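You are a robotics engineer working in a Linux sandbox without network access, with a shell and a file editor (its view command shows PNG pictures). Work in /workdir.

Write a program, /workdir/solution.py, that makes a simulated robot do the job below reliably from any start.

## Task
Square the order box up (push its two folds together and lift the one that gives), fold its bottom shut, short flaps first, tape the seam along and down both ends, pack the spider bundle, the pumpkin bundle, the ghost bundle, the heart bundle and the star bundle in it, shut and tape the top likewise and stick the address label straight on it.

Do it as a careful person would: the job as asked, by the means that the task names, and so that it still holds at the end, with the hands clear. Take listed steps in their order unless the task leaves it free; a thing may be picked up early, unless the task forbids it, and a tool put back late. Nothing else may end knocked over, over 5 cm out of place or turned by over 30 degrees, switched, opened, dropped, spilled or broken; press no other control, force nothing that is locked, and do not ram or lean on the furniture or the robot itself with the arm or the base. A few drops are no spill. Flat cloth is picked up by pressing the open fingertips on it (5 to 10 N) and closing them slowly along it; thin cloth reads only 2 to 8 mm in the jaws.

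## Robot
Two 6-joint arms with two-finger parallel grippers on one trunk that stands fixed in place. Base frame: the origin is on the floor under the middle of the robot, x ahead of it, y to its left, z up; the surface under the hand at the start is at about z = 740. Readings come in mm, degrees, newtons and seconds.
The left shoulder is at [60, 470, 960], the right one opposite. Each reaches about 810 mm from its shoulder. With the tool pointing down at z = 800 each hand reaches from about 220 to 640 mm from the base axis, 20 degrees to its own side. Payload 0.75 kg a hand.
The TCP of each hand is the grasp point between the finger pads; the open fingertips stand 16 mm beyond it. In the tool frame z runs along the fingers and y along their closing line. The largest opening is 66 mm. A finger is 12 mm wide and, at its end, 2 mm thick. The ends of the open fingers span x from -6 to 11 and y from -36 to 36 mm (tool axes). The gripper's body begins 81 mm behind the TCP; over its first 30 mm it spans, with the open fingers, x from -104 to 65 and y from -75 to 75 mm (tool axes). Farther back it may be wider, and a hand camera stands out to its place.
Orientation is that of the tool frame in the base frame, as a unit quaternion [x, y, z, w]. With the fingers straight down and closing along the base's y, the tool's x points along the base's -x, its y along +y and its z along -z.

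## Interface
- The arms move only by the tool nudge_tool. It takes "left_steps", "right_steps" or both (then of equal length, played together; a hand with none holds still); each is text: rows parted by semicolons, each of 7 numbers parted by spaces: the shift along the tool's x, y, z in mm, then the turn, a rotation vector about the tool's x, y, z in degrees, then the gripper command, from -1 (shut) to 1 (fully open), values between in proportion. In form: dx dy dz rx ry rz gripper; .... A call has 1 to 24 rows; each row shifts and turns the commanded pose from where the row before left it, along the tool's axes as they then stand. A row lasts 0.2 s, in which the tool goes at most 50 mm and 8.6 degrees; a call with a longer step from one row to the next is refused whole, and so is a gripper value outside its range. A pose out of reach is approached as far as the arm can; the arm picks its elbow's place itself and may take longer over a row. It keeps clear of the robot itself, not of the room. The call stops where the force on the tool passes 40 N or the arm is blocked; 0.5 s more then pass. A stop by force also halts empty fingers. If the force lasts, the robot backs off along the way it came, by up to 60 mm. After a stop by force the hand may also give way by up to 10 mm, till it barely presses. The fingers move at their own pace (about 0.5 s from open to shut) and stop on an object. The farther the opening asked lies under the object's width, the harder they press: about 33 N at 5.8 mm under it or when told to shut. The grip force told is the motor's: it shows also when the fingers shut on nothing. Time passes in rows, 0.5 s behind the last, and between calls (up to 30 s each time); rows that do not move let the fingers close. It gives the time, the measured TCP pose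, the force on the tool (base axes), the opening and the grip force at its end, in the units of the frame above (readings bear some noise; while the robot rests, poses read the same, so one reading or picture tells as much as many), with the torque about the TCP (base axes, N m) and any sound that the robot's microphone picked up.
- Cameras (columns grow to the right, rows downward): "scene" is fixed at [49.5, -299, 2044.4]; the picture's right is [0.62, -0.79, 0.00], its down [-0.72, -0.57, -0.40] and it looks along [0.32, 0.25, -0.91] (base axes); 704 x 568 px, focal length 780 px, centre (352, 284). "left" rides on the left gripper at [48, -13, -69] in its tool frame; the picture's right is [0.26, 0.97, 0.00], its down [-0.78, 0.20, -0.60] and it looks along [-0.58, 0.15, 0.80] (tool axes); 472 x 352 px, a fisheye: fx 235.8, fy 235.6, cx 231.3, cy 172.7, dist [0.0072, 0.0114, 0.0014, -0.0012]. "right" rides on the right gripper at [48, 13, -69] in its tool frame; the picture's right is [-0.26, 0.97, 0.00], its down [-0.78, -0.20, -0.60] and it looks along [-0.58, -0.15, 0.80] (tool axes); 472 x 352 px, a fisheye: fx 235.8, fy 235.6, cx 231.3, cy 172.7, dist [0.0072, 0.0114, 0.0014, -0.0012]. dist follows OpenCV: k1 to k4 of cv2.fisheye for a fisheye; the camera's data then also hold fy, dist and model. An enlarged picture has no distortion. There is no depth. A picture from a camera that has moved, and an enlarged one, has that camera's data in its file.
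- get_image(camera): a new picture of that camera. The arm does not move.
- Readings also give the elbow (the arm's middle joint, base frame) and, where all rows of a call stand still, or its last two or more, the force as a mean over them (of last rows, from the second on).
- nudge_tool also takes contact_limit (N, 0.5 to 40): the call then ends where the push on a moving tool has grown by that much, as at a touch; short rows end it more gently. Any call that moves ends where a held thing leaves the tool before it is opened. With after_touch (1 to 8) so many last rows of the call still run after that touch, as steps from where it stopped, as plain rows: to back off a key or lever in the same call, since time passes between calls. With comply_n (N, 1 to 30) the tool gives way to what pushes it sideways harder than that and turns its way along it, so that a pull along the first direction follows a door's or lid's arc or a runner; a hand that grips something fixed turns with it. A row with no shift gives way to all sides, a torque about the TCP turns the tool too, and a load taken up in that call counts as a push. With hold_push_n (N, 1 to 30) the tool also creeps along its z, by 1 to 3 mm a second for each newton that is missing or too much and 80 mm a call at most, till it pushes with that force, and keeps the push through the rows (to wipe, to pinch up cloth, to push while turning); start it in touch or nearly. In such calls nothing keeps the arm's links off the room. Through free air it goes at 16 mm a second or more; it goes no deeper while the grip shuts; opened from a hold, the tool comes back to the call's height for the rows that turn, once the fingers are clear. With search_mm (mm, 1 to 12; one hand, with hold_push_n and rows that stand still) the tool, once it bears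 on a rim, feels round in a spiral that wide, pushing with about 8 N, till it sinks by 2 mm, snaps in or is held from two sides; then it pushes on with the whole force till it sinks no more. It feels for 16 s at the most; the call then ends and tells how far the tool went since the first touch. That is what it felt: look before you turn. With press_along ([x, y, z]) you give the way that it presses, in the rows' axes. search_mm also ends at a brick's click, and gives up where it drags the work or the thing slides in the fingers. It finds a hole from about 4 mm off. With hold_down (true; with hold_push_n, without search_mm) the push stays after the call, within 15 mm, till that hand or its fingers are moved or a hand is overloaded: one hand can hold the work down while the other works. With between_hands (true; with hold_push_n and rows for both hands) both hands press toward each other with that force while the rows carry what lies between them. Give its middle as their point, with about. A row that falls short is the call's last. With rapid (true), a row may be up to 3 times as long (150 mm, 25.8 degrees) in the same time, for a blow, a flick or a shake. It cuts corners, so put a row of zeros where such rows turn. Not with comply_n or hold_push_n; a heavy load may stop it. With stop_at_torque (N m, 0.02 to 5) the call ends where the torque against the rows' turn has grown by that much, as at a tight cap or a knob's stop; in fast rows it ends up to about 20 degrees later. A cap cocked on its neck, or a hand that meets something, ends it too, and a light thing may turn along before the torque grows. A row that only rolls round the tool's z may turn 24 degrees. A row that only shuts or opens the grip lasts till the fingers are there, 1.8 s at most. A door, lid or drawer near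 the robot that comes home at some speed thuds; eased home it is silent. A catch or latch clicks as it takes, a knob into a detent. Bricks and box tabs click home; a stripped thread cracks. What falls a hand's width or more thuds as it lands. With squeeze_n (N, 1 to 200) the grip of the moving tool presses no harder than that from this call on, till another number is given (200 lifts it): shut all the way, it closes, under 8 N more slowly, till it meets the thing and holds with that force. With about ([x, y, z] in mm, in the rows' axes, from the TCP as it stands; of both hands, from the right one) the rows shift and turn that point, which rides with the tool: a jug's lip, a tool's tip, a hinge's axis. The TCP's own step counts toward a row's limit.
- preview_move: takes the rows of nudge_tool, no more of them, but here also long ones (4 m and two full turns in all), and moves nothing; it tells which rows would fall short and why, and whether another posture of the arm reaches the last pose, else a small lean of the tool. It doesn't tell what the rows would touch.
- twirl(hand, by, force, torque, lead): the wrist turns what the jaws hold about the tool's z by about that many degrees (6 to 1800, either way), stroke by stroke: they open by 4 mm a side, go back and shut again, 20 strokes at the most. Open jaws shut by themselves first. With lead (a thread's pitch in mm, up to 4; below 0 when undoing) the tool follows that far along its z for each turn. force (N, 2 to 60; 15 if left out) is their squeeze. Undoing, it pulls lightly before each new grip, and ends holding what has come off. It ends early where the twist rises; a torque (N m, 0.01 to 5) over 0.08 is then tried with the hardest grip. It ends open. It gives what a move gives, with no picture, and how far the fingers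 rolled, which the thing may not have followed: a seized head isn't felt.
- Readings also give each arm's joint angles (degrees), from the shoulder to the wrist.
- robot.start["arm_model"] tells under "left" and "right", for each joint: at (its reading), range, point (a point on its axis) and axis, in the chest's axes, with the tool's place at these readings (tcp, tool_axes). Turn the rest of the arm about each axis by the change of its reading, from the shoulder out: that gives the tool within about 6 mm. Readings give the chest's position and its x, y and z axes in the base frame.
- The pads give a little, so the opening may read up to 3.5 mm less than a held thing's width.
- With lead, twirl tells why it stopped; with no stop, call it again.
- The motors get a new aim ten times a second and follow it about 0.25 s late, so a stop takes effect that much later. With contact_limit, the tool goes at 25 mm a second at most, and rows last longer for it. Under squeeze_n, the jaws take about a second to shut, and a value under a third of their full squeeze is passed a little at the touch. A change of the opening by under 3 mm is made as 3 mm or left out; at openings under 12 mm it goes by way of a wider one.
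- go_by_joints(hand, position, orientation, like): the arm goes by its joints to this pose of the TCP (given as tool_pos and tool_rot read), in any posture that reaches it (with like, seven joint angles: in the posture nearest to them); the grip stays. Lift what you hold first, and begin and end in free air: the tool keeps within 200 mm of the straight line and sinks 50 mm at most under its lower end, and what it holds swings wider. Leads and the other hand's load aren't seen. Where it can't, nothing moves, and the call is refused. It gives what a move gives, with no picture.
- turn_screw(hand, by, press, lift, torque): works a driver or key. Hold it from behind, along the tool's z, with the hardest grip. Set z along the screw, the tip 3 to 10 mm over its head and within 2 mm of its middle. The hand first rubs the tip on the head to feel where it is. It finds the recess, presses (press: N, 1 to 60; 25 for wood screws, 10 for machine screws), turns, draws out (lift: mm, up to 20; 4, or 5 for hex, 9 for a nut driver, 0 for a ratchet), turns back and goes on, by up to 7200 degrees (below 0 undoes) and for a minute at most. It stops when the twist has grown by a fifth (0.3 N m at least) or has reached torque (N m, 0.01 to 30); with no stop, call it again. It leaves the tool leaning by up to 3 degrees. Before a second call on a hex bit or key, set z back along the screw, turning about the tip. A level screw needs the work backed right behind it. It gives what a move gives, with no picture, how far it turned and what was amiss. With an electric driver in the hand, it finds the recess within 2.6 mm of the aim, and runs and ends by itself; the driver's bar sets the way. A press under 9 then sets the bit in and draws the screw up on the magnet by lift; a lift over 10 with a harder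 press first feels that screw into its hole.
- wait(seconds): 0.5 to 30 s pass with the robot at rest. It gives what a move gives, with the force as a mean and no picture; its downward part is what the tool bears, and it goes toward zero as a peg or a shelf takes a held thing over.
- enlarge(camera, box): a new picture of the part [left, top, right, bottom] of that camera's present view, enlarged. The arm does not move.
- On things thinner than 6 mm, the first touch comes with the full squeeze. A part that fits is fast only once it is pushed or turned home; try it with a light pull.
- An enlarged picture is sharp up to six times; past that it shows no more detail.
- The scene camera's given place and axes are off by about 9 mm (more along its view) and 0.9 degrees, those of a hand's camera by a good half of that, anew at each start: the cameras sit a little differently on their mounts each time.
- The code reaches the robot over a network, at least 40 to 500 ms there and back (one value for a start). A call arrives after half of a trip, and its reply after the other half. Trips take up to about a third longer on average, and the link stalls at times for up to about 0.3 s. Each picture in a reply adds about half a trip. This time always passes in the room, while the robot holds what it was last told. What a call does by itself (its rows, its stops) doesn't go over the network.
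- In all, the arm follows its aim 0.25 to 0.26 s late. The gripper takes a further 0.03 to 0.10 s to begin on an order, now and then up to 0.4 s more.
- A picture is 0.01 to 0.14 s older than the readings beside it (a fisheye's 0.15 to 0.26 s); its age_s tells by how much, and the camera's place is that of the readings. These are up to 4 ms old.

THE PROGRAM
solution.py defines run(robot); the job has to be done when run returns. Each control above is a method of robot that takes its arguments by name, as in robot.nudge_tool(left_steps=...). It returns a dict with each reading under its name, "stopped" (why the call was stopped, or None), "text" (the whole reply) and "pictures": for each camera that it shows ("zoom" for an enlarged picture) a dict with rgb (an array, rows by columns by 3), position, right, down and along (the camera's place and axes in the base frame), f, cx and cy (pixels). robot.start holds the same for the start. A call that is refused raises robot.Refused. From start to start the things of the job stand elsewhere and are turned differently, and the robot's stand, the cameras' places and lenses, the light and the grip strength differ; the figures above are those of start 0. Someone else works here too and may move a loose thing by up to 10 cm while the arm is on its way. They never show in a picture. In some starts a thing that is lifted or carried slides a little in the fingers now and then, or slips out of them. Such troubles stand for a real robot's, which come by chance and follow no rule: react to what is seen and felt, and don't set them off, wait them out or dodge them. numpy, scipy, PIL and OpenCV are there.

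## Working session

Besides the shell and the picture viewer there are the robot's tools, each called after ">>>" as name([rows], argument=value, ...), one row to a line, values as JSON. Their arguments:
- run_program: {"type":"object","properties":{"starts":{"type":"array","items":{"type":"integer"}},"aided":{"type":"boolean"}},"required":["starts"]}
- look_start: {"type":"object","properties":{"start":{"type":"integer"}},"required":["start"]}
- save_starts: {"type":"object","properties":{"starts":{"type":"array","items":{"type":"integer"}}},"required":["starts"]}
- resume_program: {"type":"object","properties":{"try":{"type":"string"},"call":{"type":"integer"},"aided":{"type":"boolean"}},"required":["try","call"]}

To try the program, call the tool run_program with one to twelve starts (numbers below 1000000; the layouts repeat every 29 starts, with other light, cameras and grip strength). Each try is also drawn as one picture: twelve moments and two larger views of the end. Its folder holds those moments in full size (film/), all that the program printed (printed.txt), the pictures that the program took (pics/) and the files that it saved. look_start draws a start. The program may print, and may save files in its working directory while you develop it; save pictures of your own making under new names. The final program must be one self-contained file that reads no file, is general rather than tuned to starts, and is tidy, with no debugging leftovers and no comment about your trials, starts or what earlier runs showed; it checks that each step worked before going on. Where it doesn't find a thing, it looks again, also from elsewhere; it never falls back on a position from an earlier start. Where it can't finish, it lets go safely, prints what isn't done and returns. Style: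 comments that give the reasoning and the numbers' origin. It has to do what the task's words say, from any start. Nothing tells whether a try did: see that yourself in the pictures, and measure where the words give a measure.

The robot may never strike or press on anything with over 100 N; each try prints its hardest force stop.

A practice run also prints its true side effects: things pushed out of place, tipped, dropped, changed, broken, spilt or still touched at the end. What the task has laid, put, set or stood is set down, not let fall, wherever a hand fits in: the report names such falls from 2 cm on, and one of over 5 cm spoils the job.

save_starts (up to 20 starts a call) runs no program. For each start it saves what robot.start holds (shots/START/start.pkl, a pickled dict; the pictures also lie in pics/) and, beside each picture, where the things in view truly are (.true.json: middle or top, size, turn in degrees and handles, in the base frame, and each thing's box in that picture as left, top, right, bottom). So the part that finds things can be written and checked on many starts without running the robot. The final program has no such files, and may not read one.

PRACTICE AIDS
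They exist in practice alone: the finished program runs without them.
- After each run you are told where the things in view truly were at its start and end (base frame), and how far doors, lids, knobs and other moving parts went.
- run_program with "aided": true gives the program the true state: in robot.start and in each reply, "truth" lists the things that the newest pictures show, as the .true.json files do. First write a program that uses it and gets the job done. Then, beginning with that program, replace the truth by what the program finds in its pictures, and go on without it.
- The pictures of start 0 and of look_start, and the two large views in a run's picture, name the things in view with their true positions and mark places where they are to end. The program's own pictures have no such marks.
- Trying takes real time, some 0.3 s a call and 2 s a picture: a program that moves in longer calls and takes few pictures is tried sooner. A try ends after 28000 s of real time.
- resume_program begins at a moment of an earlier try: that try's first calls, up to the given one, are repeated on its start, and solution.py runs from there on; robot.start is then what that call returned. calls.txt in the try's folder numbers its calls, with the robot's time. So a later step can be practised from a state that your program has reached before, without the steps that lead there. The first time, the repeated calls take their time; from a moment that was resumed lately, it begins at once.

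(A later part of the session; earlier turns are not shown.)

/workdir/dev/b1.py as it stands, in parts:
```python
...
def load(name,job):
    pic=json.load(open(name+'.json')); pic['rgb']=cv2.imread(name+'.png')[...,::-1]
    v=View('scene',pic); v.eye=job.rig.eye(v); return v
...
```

```bash
cd /workdir && cat src/2_vision.py; cat dev/s.py; cat lg rl
```

```text
# ---------------------------------------------------------------- pictures

class View:
    """A picture with its lens. An 'eye' is the camera's Pose, its axes right, down and along."""

    def __init__(self, camera, picture):
        self.camera = camera
        self.rgb = balanced(cv2.GaussianBlur(picture['rgb'].astype(np.float32), (0, 0), 0.7))
        u, _, v = np.linalg.svd(np.column_stack([picture['right'], picture['down'], picture['along']]))
        self.told = Pose(np.array(picture['position'], float), u @ v)
        self.focal = np.array([picture['f'], picture.get('fy', picture['f'])])
        self.centre = np.array([picture['cx'], picture['cy']])
        self.bulge = [*picture['dist'][::-1], 1] if picture.get('model') == 'fisheye' else None
        self.eye = self.told
        self.joints, self.play = None, 0
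        self.free = np.ones(self.rgb.shape[:2], np.float32)

    def pixels(self, points, eye=None):
        eye = eye or self.eye
        d = (points - eye.p) @ eye.R
        if self.bulge is None:
            return self.centre + self.focal * d[..., :2] / np.maximum(d[..., 2:], 1)
        r = norm(d[..., :2])[..., None] + 1e-9
        t = np.minimum(np.arctan2(r, d[..., 2:]), 1.6)
        return self.centre + self.focal * d[..., :2] / r * t * np.polyval(self.bulge, t * t)

    def rays(self, pixels, eye=None):
        a = (pixels - self.centre) / self.focal
        r = norm(a)[..., None] + 1e-9
        t = np.arctan(r)
        if self.bulge is not None:
            for _ in range(4):
                t = np.minimum(r, 1.6) / np.polyval(self.bulge, t * t)
        return np.concatenate([a / r * np.sin(t), np.cos(t)], axis=-1) @ (eye or self.eye).R.T

    def hide(self, points, grow):
        """Mark the hull of these points as showing the robot."""
        hull = np.zeros(self.free.shape, np.uint8)
        cv2.fillConvexPoly(hull, cv2.convexHull(self.pixels(points, self.told).round().astype(np.int32)), 1)
        self.free[cv2.dilate(hull, np.ones((grow, grow), np.uint8)) > 0] = 0

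    def hide_balls(self, middles, radii):
        off = middles - self.eye.p
        for px, size, ahead in zip(self.pixels(middles), radii / norm(off), unit(off) @ self.eye.R[:, 2]):
            if ahead > 0.2:
                cv2.circle(self.free, tuple(px.round().astype(int)), int(self.focal[0] * min(size, 0.8)), 0, -1)

    def sample(self, pixels):
        """Colours at an array of pixels; NaN outside the picture and on the robot."""
        pixels = pixels.astype(np.float32)
        colour, free = (cv2.remap(image, pixels[..., 0], pixels[..., 1], cv2.INTER_LINEAR) for image in (self.rgb, self.free))
        return np.where(free[..., None] > 0.99, colour, np.nan)


def log_ratio(rgb, a, b):
    """Ratios of channels hardly change with shade; the 8 grey levels calm the noise in the dark."""
    return np.log((rgb[..., a] + 8) / (rgb[..., b] + 8))


def balanced(rgb):
    """Take out colour cast and exposure: what is bright and nearly grey, mostly the table, becomes a grey of 140."""
    some = rgb[::4, ::4].reshape(-1, 3)
    grey = some[(np.abs(log_ratio(some, 0, 2)) < 0.26) & (some.min(1) > 85)]
    if len(grey) < 200:
        return rgb
    brightness = grey.mean(1, keepdims=True)
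    return rgb / np.median(grey / brightness, axis=0) * (140 / np.median(brightness))


def ramp(value, low, high):
    return np.clip((value - low) / (high - low), 0, 1)


def card_like(rgb):
    """ln(red/blue) is within 0.15 of zero for the grey table, and 0.5 to 1 for card."""
    return ramp(log_ratio(rgb, 0, 2), 0.05, 0.55)


def red_like(rgb):
    """The gun's red falls off from red to green only; card and orange cloth fall off evenly down to blue."""
    return ramp(log_ratio(rgb, 0, 1) - log_ratio(rgb, 1, 2), 0.2, 0.6)


def tape_like(rgb):
    """ln(green/blue) is about 0.4 for card and over 1 for the orange tape."""
    return ramp(log_ratio(rgb, 1, 2), 0.4, 0.9)


def paper_like(rgb):
    return ramp(rgb.min(-1), 100, 175)


def board_like(rgb):
    """Darker than the table, or coloured like a bundle."""
    return np.maximum(1 - ramp(rgb.mean(-1), 88, 118), ramp(log_ratio(rgb, 0, 2), 0.1, 0.3))


class Outline(NamedTuple):
    """Points on a model's outline: on which solid, where on it, and their pixels and outward normals."""
    solid: np.ndarray
    spot: np.ndarray
    pixel: np.ndarray
    normal: np.ndarray

    def points(self, solids):
        return solids.middle[self.solid] + (solids.axes[self.solid] @ self.spot[..., None])[..., 0]

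    def only(self, keep):
        return Outline(*(column[keep] for column in self))


def outline_of(solids, view, eye, spacing=8):
    """Sample every edge of the solids, and keep what has solid on one side in the picture and none on the other."""
    rows = []
    for k, half in enumerate(solids.half):
        for a in range(3):
            n = int(2 * half[a] / spacing)
            for signs in itertools.product((-1, 1), repeat=2):
                spot = np.roll(np.column_stack([(np.arange(n) * 2 + 1) / max(n, 1) - 1, np.tile(signs, (n, 1))]), a, axis=1)
                rows.append(np.column_stack([np.full(n, k), np.full(n, a), spot * half]))
    rows = np.vstack(rows)
    solid, axis = rows[:, :2].astype(int).T
    points = Outline(solid, rows[:, 2:], None, None).points(solids)
    pixel = view.pixels(points, eye)
    normal = unit((view.pixels(points + solids.axes[solid, :, axis], eye) - pixel)[:, ::-1] * [1, -1] + 1e-9)
    line = Outline(solid, rows[:, 2:], pixel, normal).only(np.isfinite(view.sample(pixel[None])[0, :, 0]))
    if not len(line.solid):
        return line
    probes = line.pixel[:, None] + np.array([-4, -0.4, 0.4, 4])[:, None] * line.normal[:, None]
    covered = np.isfinite(solids.depth(eye.p, view.rays(probes, eye)))
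    inward = (covered == [0, 0, 1, 1]).all(1)
    line.normal[inward] *= -1
    return line.only(inward | (covered == [1, 1, 0, 0]).all(1))


def find_edges(view, line, likeness, reach):
    """Move each outline point along its normal to the nearest step from the thing to something else."""
    s = np.arange(-reach - 3, reach + 3.1, 0.5)
    rgb = view.sample(line.pixel[:, None] + s[:, None] * line.normal[:, None])
    windows = np.lib.stride_tricks.sliding_window_view(rgb, 13, axis=1)
    inner, outer = windows[..., :4].mean(-1), windows[..., -4:].mean(-1)
    step = np.nan_to_num(likeness(inner) - likeness(outer)) > 0.4
    # The edge lies where the colour is halfway between both sides: the area under the profile tells where.
    change = (inner - outer)[..., None]
    share = ((windows - outer[..., None]) * change).sum(2) / ((change ** 2).sum(2) + 1e-6)
    off = np.nan_to_num(share.sum(-1) / 2 - 3.25, nan=9)
    cost = np.where(step & (np.abs(off) < 0.6), np.abs(s[6:-6] + off), np.inf)
    rows, best = np.arange(len(cost)), cost.argmin(1)
    found = line._replace(pixel=line.pixel + (s[6:-6][best] + off[rows, best])[:, None] * line.normal)
    return found.only(np.isfinite(cost[rows, best]))


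class Fit(NamedTuple):
    x: np.ndarray
    covariance: np.ndarray
    points: int         # outline points in sight
    share: float        # the part of them that lies on an edge in the picture
    surprise: float     # how far the result is from the prior, as a squared Mahalanobis distance

    @property
    def good(self):
        return self.points > 25 and self.share > 0.6 and self.surprise < 60


def fit_outline(views, solids_at, eyes_at, likeness, prior, covariance, start=None, reaches=(20, 13, 8, 5, 3, 3)):
    """Bring a model's outline onto the edges in the views, weighed against a Gaussian prior on its parameters.

    The search for edges narrows from round to round, and what stays far off counts less and less.
    """
    x = np.array(prior if start is None else start, float)
    information = np.linalg.inv(covariance)
    for reach in reaches:
        solids, eyes = solids_at(x), eyes_at(x)
        lines = [outline_of(solids, view, eye) for view, eye in zip(views, eyes)]
        edges = [find_edges(view, line, likeness, reach) if len(line.solid) else line for view, line in zip(views, lines)]

        def misses(x):
            solids = solids_at(x)
            return np.concatenate([((view.pixels(edge.points(solids), eye) - edge.pixel) * edge.normal).sum(1)
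                                   for view, eye, edge in zip(views, eyes_at(x), edges)])

        miss = misses(x)
        slope = np.column_stack([(misses(x + 0.01 * e) - miss) / 0.01 for e in np.eye(len(x))])
        scale, step = max(reach / 4, 0.8), np.zeros(len(x))
        for _ in range(6):
            weight = 1 / (1 + ((miss + slope @ step) / scale) ** 2) / max(scale, 2) ** 2
            normal = slope.T @ (slope * weight[:, None]) + information
            step = -np.linalg.solve(normal, slope.T @ (weight * miss) + information @ (x - prior))
        x += step
    points = sum(len(line.solid) for line in lines)
    share = (np.abs(miss + slope @ step) < 1.5).sum() / max(points, 1)
    return Fit(x, np.linalg.inv(normal), points, share, (x - prior) @ information @ (x - prior))


def rough_shift(views, solids, middle, likeness, mm, deg):
    """Try shifts and turns of a thing on the table; gives (x, y, yaw) of the one whose outline shows best."""
    shifts = np.linspace(-mm, mm, 2 * math.ceil(mm / 7) + 1)
    shifts = np.array(list(itertools.product(shifts, shifts, [0])))
    yaws = np.linspace(-deg, deg, 2 * math.ceil(deg / 4) + 1)
    score = -0.02 * (norm(shifts) / mm)[None] - 0.02 * np.abs(yaws / deg)[:, None]
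    for view in views:
        line = outline_of(solids, view, view.eye, 16)
        if len(line.solid) < 5:
            continue
        points = line.points(solids)
        # Probes 6 mm to either side of the outline, fixed to the thing, bridge the gaps of the grid.
        aside = view.rays(line.pixel + line.normal) - view.rays(line.pixel)
        for i, yaw in enumerate(yaws):
            inner, outer = (likeness(view.sample(view.pixels(
                (points + side * unit(aside) - middle) @ spin(2, yaw).T + middle + shifts[:, None]))) for side in (-6, 6))
            score[i] += np.nan_to_num(inner - outer).mean(1)
    i, j = np.unravel_index(score.argmax(), score.shape)
    return np.array([*shifts[j, :2], yaws[i]])


class Plan:
    """Views laid onto a level plane, so that lengths and angles on it can be read off."""

    def __init__(self, views, middle, size, mm):
        self.mm, self.origin = mm, np.array([middle[0] - size[0] / 2, middle[1] - size[1] / 2, middle[2]])
        i, j = np.meshgrid(np.arange(0, size[0], mm), np.arange(0, size[1], mm))
        points = self.points = self.origin + np.stack([i, j, 0 * i], axis=-1)
        self.rgb, best = np.full(points.shape, np.nan, np.float32), np.zeros(i.shape)
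        for view in views:
            # Each point is taken from the view that looks down on it most steeply.
            rgb, steep = view.sample(view.pixels(points)), unit(view.eye.p - points)[..., 2]
            better = np.isfinite(rgb[..., 0]) & (steep > best)
            self.rgb[better], best[better] = rgb[better], steep[better]

    def point(self, column, row):
        return self.origin + [column * self.mm, row * self.mm, 0]

    def best_match(self, image, polygons, yaws, rim=14, depth=200):
        """Place (x, y, yaw) and score (1 at best) where the image is 0 on a rim round the polygons, and 1 that deep in."""
        image = np.nan_to_num(2 * image - 1).astype(np.float32)
        r = int((max(norm(polygon).max() for polygon in polygons) + rim) / self.mm) + 2
        inside = np.zeros((8 * r + 4, 8 * r + 4), np.uint8)         # drawn four times as fine
        for polygon in polygons:
            cv2.fillPoly(inside, [(4 * (polygon / self.mm + r) + 1.5).round().astype(np.int32)], 1)
        around = (cv2.distanceTransform(1 - inside, cv2.DIST_L2, 5) < 4 * rim / self.mm) & (inside == 0)
        inside = inside * (cv2.distanceTransform(inside, cv2.DIST_L2, 5) < 4 * depth / self.mm)
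        kernel = cv2.resize(8 * (inside / inside.sum() - around / around.sum()), None, fx=0.25, fy=0.25, interpolation=cv2.INTER_AREA)
        best = (None, -2)
        for yaw in yaws:
            turned = cv2.warpAffine(kernel, cv2.getRotationMatrix2D((r, r), -float(yaw), 1), kernel.shape)
            _, score, _, at = cv2.minMaxLoc(cv2.filter2D(image, -1, turned, borderType=cv2.BORDER_CONSTANT))
            if score > best[1]:
                best = (np.array([*self.point(*at)[:2], yaw]), score)
        return best


def at_place(solids, place):
    return solids.placed(np.array([*place[:2], 0]), spin(2, place[2]))


def refine(views, solids, likeness, place):
    """The place (x, y, yaw) of a thing from its outline, starting some mm off; None if the outline does not show."""
    fit = fit_outline(views, lambda x: at_place(solids, x), lambda x: [view.eye for view in views], likeness,
                      place, np.diag([15.0, 15.0, 6.0]) ** 2, reaches=(13, 8, 5, 3, 3))
    return fit.x if fit.good else None


# ---------------------------------------------------------------- what is known of the robot's errors and the box

# Where the top corner of an open finger shows in its camera, on the plane of the fingertips (tool axes).
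FINGER_CORNER = np.array([8.2, 33.6, 0.0])


class Rig:
    """One Gaussian estimate of the errors in the readings, and of where the box stands.

    The box has known sizes and stands on a known table, so every picture of it measures the camera's true pose.
    For each arm: offsets of the six joints, shift and turn of the shoulder, shift and turn of the camera's mount.
    The spreads follow the robot's description (some mm, and 2 to 6 degrees at the hand, mostly from the wrist).
    """
    PART = {'left': np.arange(18), 'right': np.arange(18, 36), 'scene': np.arange(36, 42), 'box': np.arange(42, 45)}
    ARM_SPREAD = [0.8, 0.6, 0.6, 2.2, 1.8, 1.8, 4, 4, 4, 0.5, 0.8, 0.3, 4, 4, 4, 0.4, 0.4, 0.4]
    PLAY = 0.25     # degrees by which each joint may lie off its reading from one picture to the next

    def __init__(self):
        self.x = np.zeros(45)
        self.covariance = np.diag(np.array(2 * self.ARM_SPREAD + [9, 9, 14, 0.6, 0.6, 0.6] + [100, 100, 30], float) ** 2)

    def tool(self, hand, q, x=None):
        """Where the fingertips truly are when the joints read q."""
        error = (self.x if x is None else x)[self.PART[hand]]
        pose, base = forward(hand, q + error[:6]), turn(error[9:12])
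        return Pose(SHOULDER[hand] + error[6:9] + base @ (pose.p - SHOULDER[hand]), base @ pose.R)

    def joints(self, hand, pose):
        """What the joints will read when the fingertips truly are at this pose; None if it is out of reach."""
        error = self.x[self.PART[hand]]
        back = turn(-error[9:12])
        q = inverse(hand, Pose(SHOULDER[hand] + back @ (pose.p - SHOULDER[hand] - error[6:9]), back @ pose.R))
        return None if q is None else q - error[:6]

    def eye(self, view, x=None, play=0):
        error = (self.x if x is None else x)[self.PART[view.camera]]
        if view.camera == 'scene':
            return Pose(view.told.p + error[:3], turn(error[3:]) @ view.told.R)
        read, true = forward(view.camera, view.joints), self.tool(view.camera, view.joints + play, x)
        return Pose(true.p + true.R @ (read.R.T @ (view.told.p - read.p) + error[12:15]),
                    true.R @ turn(error[15:]) @ read.R.T @ view.told.R)

    def update(self, miss, spread):
        """A Kalman step: miss(x) would be zero but for noise of that spread. An unlikely miss is left out."""
        now = miss(self.x)
        slope = np.column_stack([(miss(self.x + 0.01 * e) - now) / 0.01 for e in np.eye(len(self.x))])
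        weight = np.linalg.inv(slope @ self.covariance @ slope.T + spread ** 2 * np.eye(len(now)))
        if now @ weight @ now < 25:
            gain = self.covariance @ slope.T @ weight
            self.x -= gain @ now
            self.covariance -= gain @ slope @ self.covariance

    def see_fingers(self, views):
        """The open fingers' top corners tell how the camera sits. Only the fingers are dark in all of the views."""
        view, read = views[0], forward(views[0].camera, views[0].joints)
        brightest = np.max([v.rgb.mean(-1) / np.percentile(v.rgb, 75) for v in views], axis=0).astype(np.float32)
        for side in (-1, 1):
            spots = np.stack(np.meshgrid(np.arange(-8, 22, 0.2), side * np.arange(20, 50, 0.2), 0, indexing='ij'), -1)[:, :, 0]
            pixels = view.pixels(read.p + spots @ read.R.T, view.told).astype(np.float32)
            shade = cv2.remap(brightest, pixels[..., 0], pixels[..., 1], cv2.INTER_LINEAR)
            dark = shade < np.percentile(shade, (3, 80)).mean()
            corner = pixels[dark][(spots[dark] @ [1, -0.2 * side, 0]).argmax()]

            def miss(x):
                tool = self.tool(view.camera, view.joints, x)
                return view.pixels(tool.p + tool.R @ (FINGER_CORNER * [1, side, 1]), self.eye(view, x)) - corner
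            self.update(miss, 1.2)


# The box, as measured in the pictures: inside 220 x 150, walls 90 high, flaps 75 long, card 3.5 thick.
# The long flaps are hinged one thickness farther out than the short ones, so that they lie on top.
HALF_LONG, HALF_WIDE, CARD, FLAP = 110.0, 75.0, 3.5, 75.0
LONG_HINGE, SHORT_HINGE = 46.5, 42.75       # from the walls' middle
FLAT = 2.0                                  # the angle between the walls of the flat box


class Box:
    """The box's shape. Its x runs along the long walls and its z toward the end that is being worked on.

    The flaps' angles (0 straight, 90 shut) go round: long at -y, short at +x, long at +y, short at -x.
    """

    def __init__(self):
        self.lying = True
        self.shear = FLAT
        self.flaps = np.zeros(4)
        self.far_flaps = 0.0

    @staticmethod
    def upright():
        """Square and open, standing on its shut bottom."""
        box = Box()
        box.lying, box.shear, box.far_flaps = False, 90.0, 90.0
        return box

    def axes(self, yaw):
        return spin(2, yaw) @ spin(0, 90 if self.lying else 0)

    def middle(self, place, shear=None):
        """A lying box is placed by its lowest wall, which stays put while the others swing."""
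        if self.lying:
            swing = heading(self.shear if shear is None else shear) * HALF_WIDE
            return np.array([*place[:2], TABLE + CARD]) + self.axes(place[2]) @ swing
        return np.array([*place[:2], TABLE + LONG_HINGE + max(FLAP * cos(self.far_flaps) - 0.8, CARD / 2)])

    def panels(self, place, change=np.zeros(8)):
        """Walls and flaps at (x, y, yaw); change: of height, two tilts, shear and the four flaps."""
        shear = self.shear + change[3]
        across, items = heading(shear), []
        sides = ((-HALF_WIDE * across, X, HALF_LONG, LONG_HINGE), (HALF_LONG * X, across, HALF_WIDE, SHORT_HINGE),
                 (HALF_WIDE * across, -X, HALF_LONG, LONG_HINGE), (-HALF_LONG * X, -across, HALF_WIDE, SHORT_HINGE))
        for (inner, along, half, hinge), angle in zip(sides, self.flaps + change[4:]):
            out = np.array([along[1], -along[0], 0])
            wall = inner + out * CARD / 2
            items.append((wall, np.array([along, -out, Z]).T, (half + 1, CARD / 2, hinge - 0.5)))
            for end, a in ((Z, angle), (-Z, self.far_flaps)):
                way, face = end * cos(a) - out * sin(a), out * cos(a) + end * sin(a)
                items.append((wall + end * hinge + way * (FLAP - 0.6) / 2, np.array([along, face, way]).T,
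                              (half - 2, CARD / 2, (FLAP - 0.6) / 2)))
        return Solids.of(items).placed(self.middle(place, shear) + change[0] * Z,
                                       turn([change[1], change[2], 0]) @ self.axes(place[2]))


def fit_box(rig, box, views, moved=(0, 0), shear=1.0, flaps=3.0, tilt=0.4):
    """Fit the box in the views and, if it is found, improve the rig's estimate and the box's shape.

    moved: mm and degrees by which it may have slid; shear, flaps, tilt: the degrees by which these are unsure.
    If it does not fit well there, it is sought as far off as someone may have pushed it.
    """
    cameras = list(dict.fromkeys(view.camera for view in views))
    used = np.concatenate([Rig.PART[name] for name in ['box'] + cameras])
    n = len(used)
    extra = np.r_[0.7 + 2 * tilt, tilt, tilt, shear, np.broadcast_to(flaps, 4), np.repeat([Rig.PLAY + view.play for view in views], 6)]
    prior = np.r_[rig.x[used], 0 * extra]
    cache = {}

    def solids_at(x):
        key = (*x[:3], *x[n:n + 8])
        if key not in cache:
            cache[key] = box.panels(x[:3], x[n:n + 8])
        return cache[key]

    def eyes_at(x):
        full = rig.x.copy()
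        full[used] = x[:n]
        return [rig.eye(view, full, play) for view, play in zip(views, x[n + 8:].reshape(-1, 6))]

    def attempt(mm, deg):
        known = rig.covariance + np.diag(np.r_[np.zeros(42), mm, mm, deg] / 2) ** 2
        covariance = np.diag(np.r_[np.zeros(n), extra ** 2])
        covariance[:n, :n] = known[np.ix_(used, used)]
        start = prior.copy()
        if mm > 10:
            start[:3] += rough_shift(views, solids_at(prior), np.r_[prior[:2], 0], card_like, mm, deg)
        return fit_outline(views, solids_at, eyes_at, card_like, prior, covariance, start), known

    fit, known = attempt(*moved)
    if fit.share < 0.85 or not fit.good:
        fit, known = max((fit, known), attempt(120, 32), key=lambda found: found[0].good * found[0].share)
    if fit.good:
        # The rest of the estimate follows through its correlation with what was fitted.
        before = known[np.ix_(used, used)]
        gain = known[:, used] @ np.linalg.inv(before)
        rig.x += gain @ (fit.x - prior)[:n]
        rig.covariance = known + gain @ (fit.covariance[:n, :n] - before) @ gain.T
        box.shear += fit.x[n + 3]
        box.flaps = box.flaps + fit.x[n + 4:n + 8]
        for view, eye in zip(views, eyes_at(fit.x)):
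            view.eye = eye
    return fit

#!/bin/sh
# lg RUN [tail lines] [grep -v pattern]: compact log
f=$(ls -d /workdir/runs/$1_* | head -1)/log.txt
sed -e 's/_run_code\///; s/| wall \[[^]]*\] //; s/ \(bt\|ft\|lt\|rt\|bb\|fb\|lb\|rb\)=-\?[01]\b//g; s/\[ */[/g; s/  */ /g' $f | grep -v "${3:-^$}" | tail -n ${2:-60} | cut -c1-${4:-210}
#!/bin/sh
/workdir/lg $1 ${2:-400} '^$' 260 | grep -E 'roll \(|fit|FAIL|STOP|=====|roller|peek' | sed 's/ boxoff \[[^]]*\]//'
```

```bash
cd /workdir; ls runs/069_start12 | head -30; cat dev/lay.py dev/b6.py
```

```text
calls.txt
film
film.png
fit_312_l.jpg
fit_312_r.jpg
fit_312_s.jpg
fit_321_l.jpg
fit_321_r.jpg
fit_321_s.jpg
fit_329_l.jpg
fit_347_r.jpg
fit_355_r.jpg
fit_355_s.jpg
fit_369_l.jpg
fit_383_r.jpg
fit_391_r.jpg
fit_391_s.jpg
fit_406_l.jpg
fit_421_r.jpg
fit_428_r.jpg
fit_428_s.jpg
fit_441_l.jpg
fit_454_r.jpg
fit_464_r.jpg
fit_464_s.jpg
fit_479_l.jpg
fit_497_r.jpg
fit_505_r.jpg
fit_505_s.jpg
fit_524_l.jpg
exec(open('/workdir/dev/off.py').read())
def say(*a): print(*a)
def layout(st):
    job,T=shot(st)
    job.table_edge=find_table_edge([job.overview])
    sp=T['spider bundle'] if 'spider bundle' in T else None
    off={'spider':(0,95),'pumpkin':(-47,3),'ghost':(47,3),'heart':(-47,-92),'star':(47,-92)}
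    n=next(n for n in off if n+' bundle' in T); t=T[n+' bundle']; yaw=t['yaw']
    c=np.array(t['centre'])-off[n][0]*heading(yaw)-off[n][1]*heading(yaw+90); job.board=np.array([*c[:2],yaw])
    job.bundles={n:np.array([*(c+o[0]*heading(yaw)+o[1]*heading(yaw+90))[:2],yaw]) for n,o in off.items()}
    if 'red tape gun' in T: g=T['red tape gun']; h=np.array(g['handles'][0],float); job.gun=np.array([*h[:2],yaw_of(np.array(g['centre'])-h)-10.3])
    else: job.gun=np.array([job.table_edge+100,job.board[1]-660,0])
    l=next((t for n,t in T.items() if n=='address label'),None)
    job.label=np.array([*l['centre'][:2],wrap(l['yaw']+(90 if l['size'][0]<l['size'][1] else 0),180)]) if l else find_label([job.overview])[0]
    job.T=T
    job.place=find_flat_box([job.overview])[0]
    return job
exec(open('/workdir/dev/lay.py').read())
def say(*a): print(*a[2:],end=' | ')
for st in range(29):
    job=layout(st); t=time.time(); print('%2d'%st,job.label.round(),end=' ')
    job.box=Box.upright(); job.box.flaps[:]=90; job.place=np.array([405,-100,-35]); job.choose_labelling()
    if st%2: print('%.0fs'%(time.time()-t))
```

```bash
cd /workdir && for r in 041 043 055 060 066 069; do ls runs/${r}_start12 | grep state_ | sed 's/state_//; s/.pkl//' | sort -n | tr '\n' ' '; echo; done; ls shots/12 shots/12/pics; python3 -c "
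import json
for t in json.load(open('shots/12/pics/000_scene.true.json')): print(t)
" | cut -c1-260
```

```text
30_71.6 55_106.1 
87_158.4 
104_186.3 122_213.9 138_254.2 166_311.4 176_333.9 184_345.5 194_360.8 205_372.3 
195_359.6 218_378.0 231_400.8 249_417.2 268_441.0 280_469.4 
306_518.2 
326_565.6 365_639.4 404_705.7 439_767.0 476_825.4 518_901.3 534_932.6 550_972.5 579_1029.7 593_1053.4 604_1076.4 
shots/12:
pics
start.pkl

shots/12/pics:
000_left.json
000_left.png
000_left.true.json
000_right.json
000_right.png
000_right.true.json
000_scene.json
000_scene.png
000_scene.true.json
time_s
things
```

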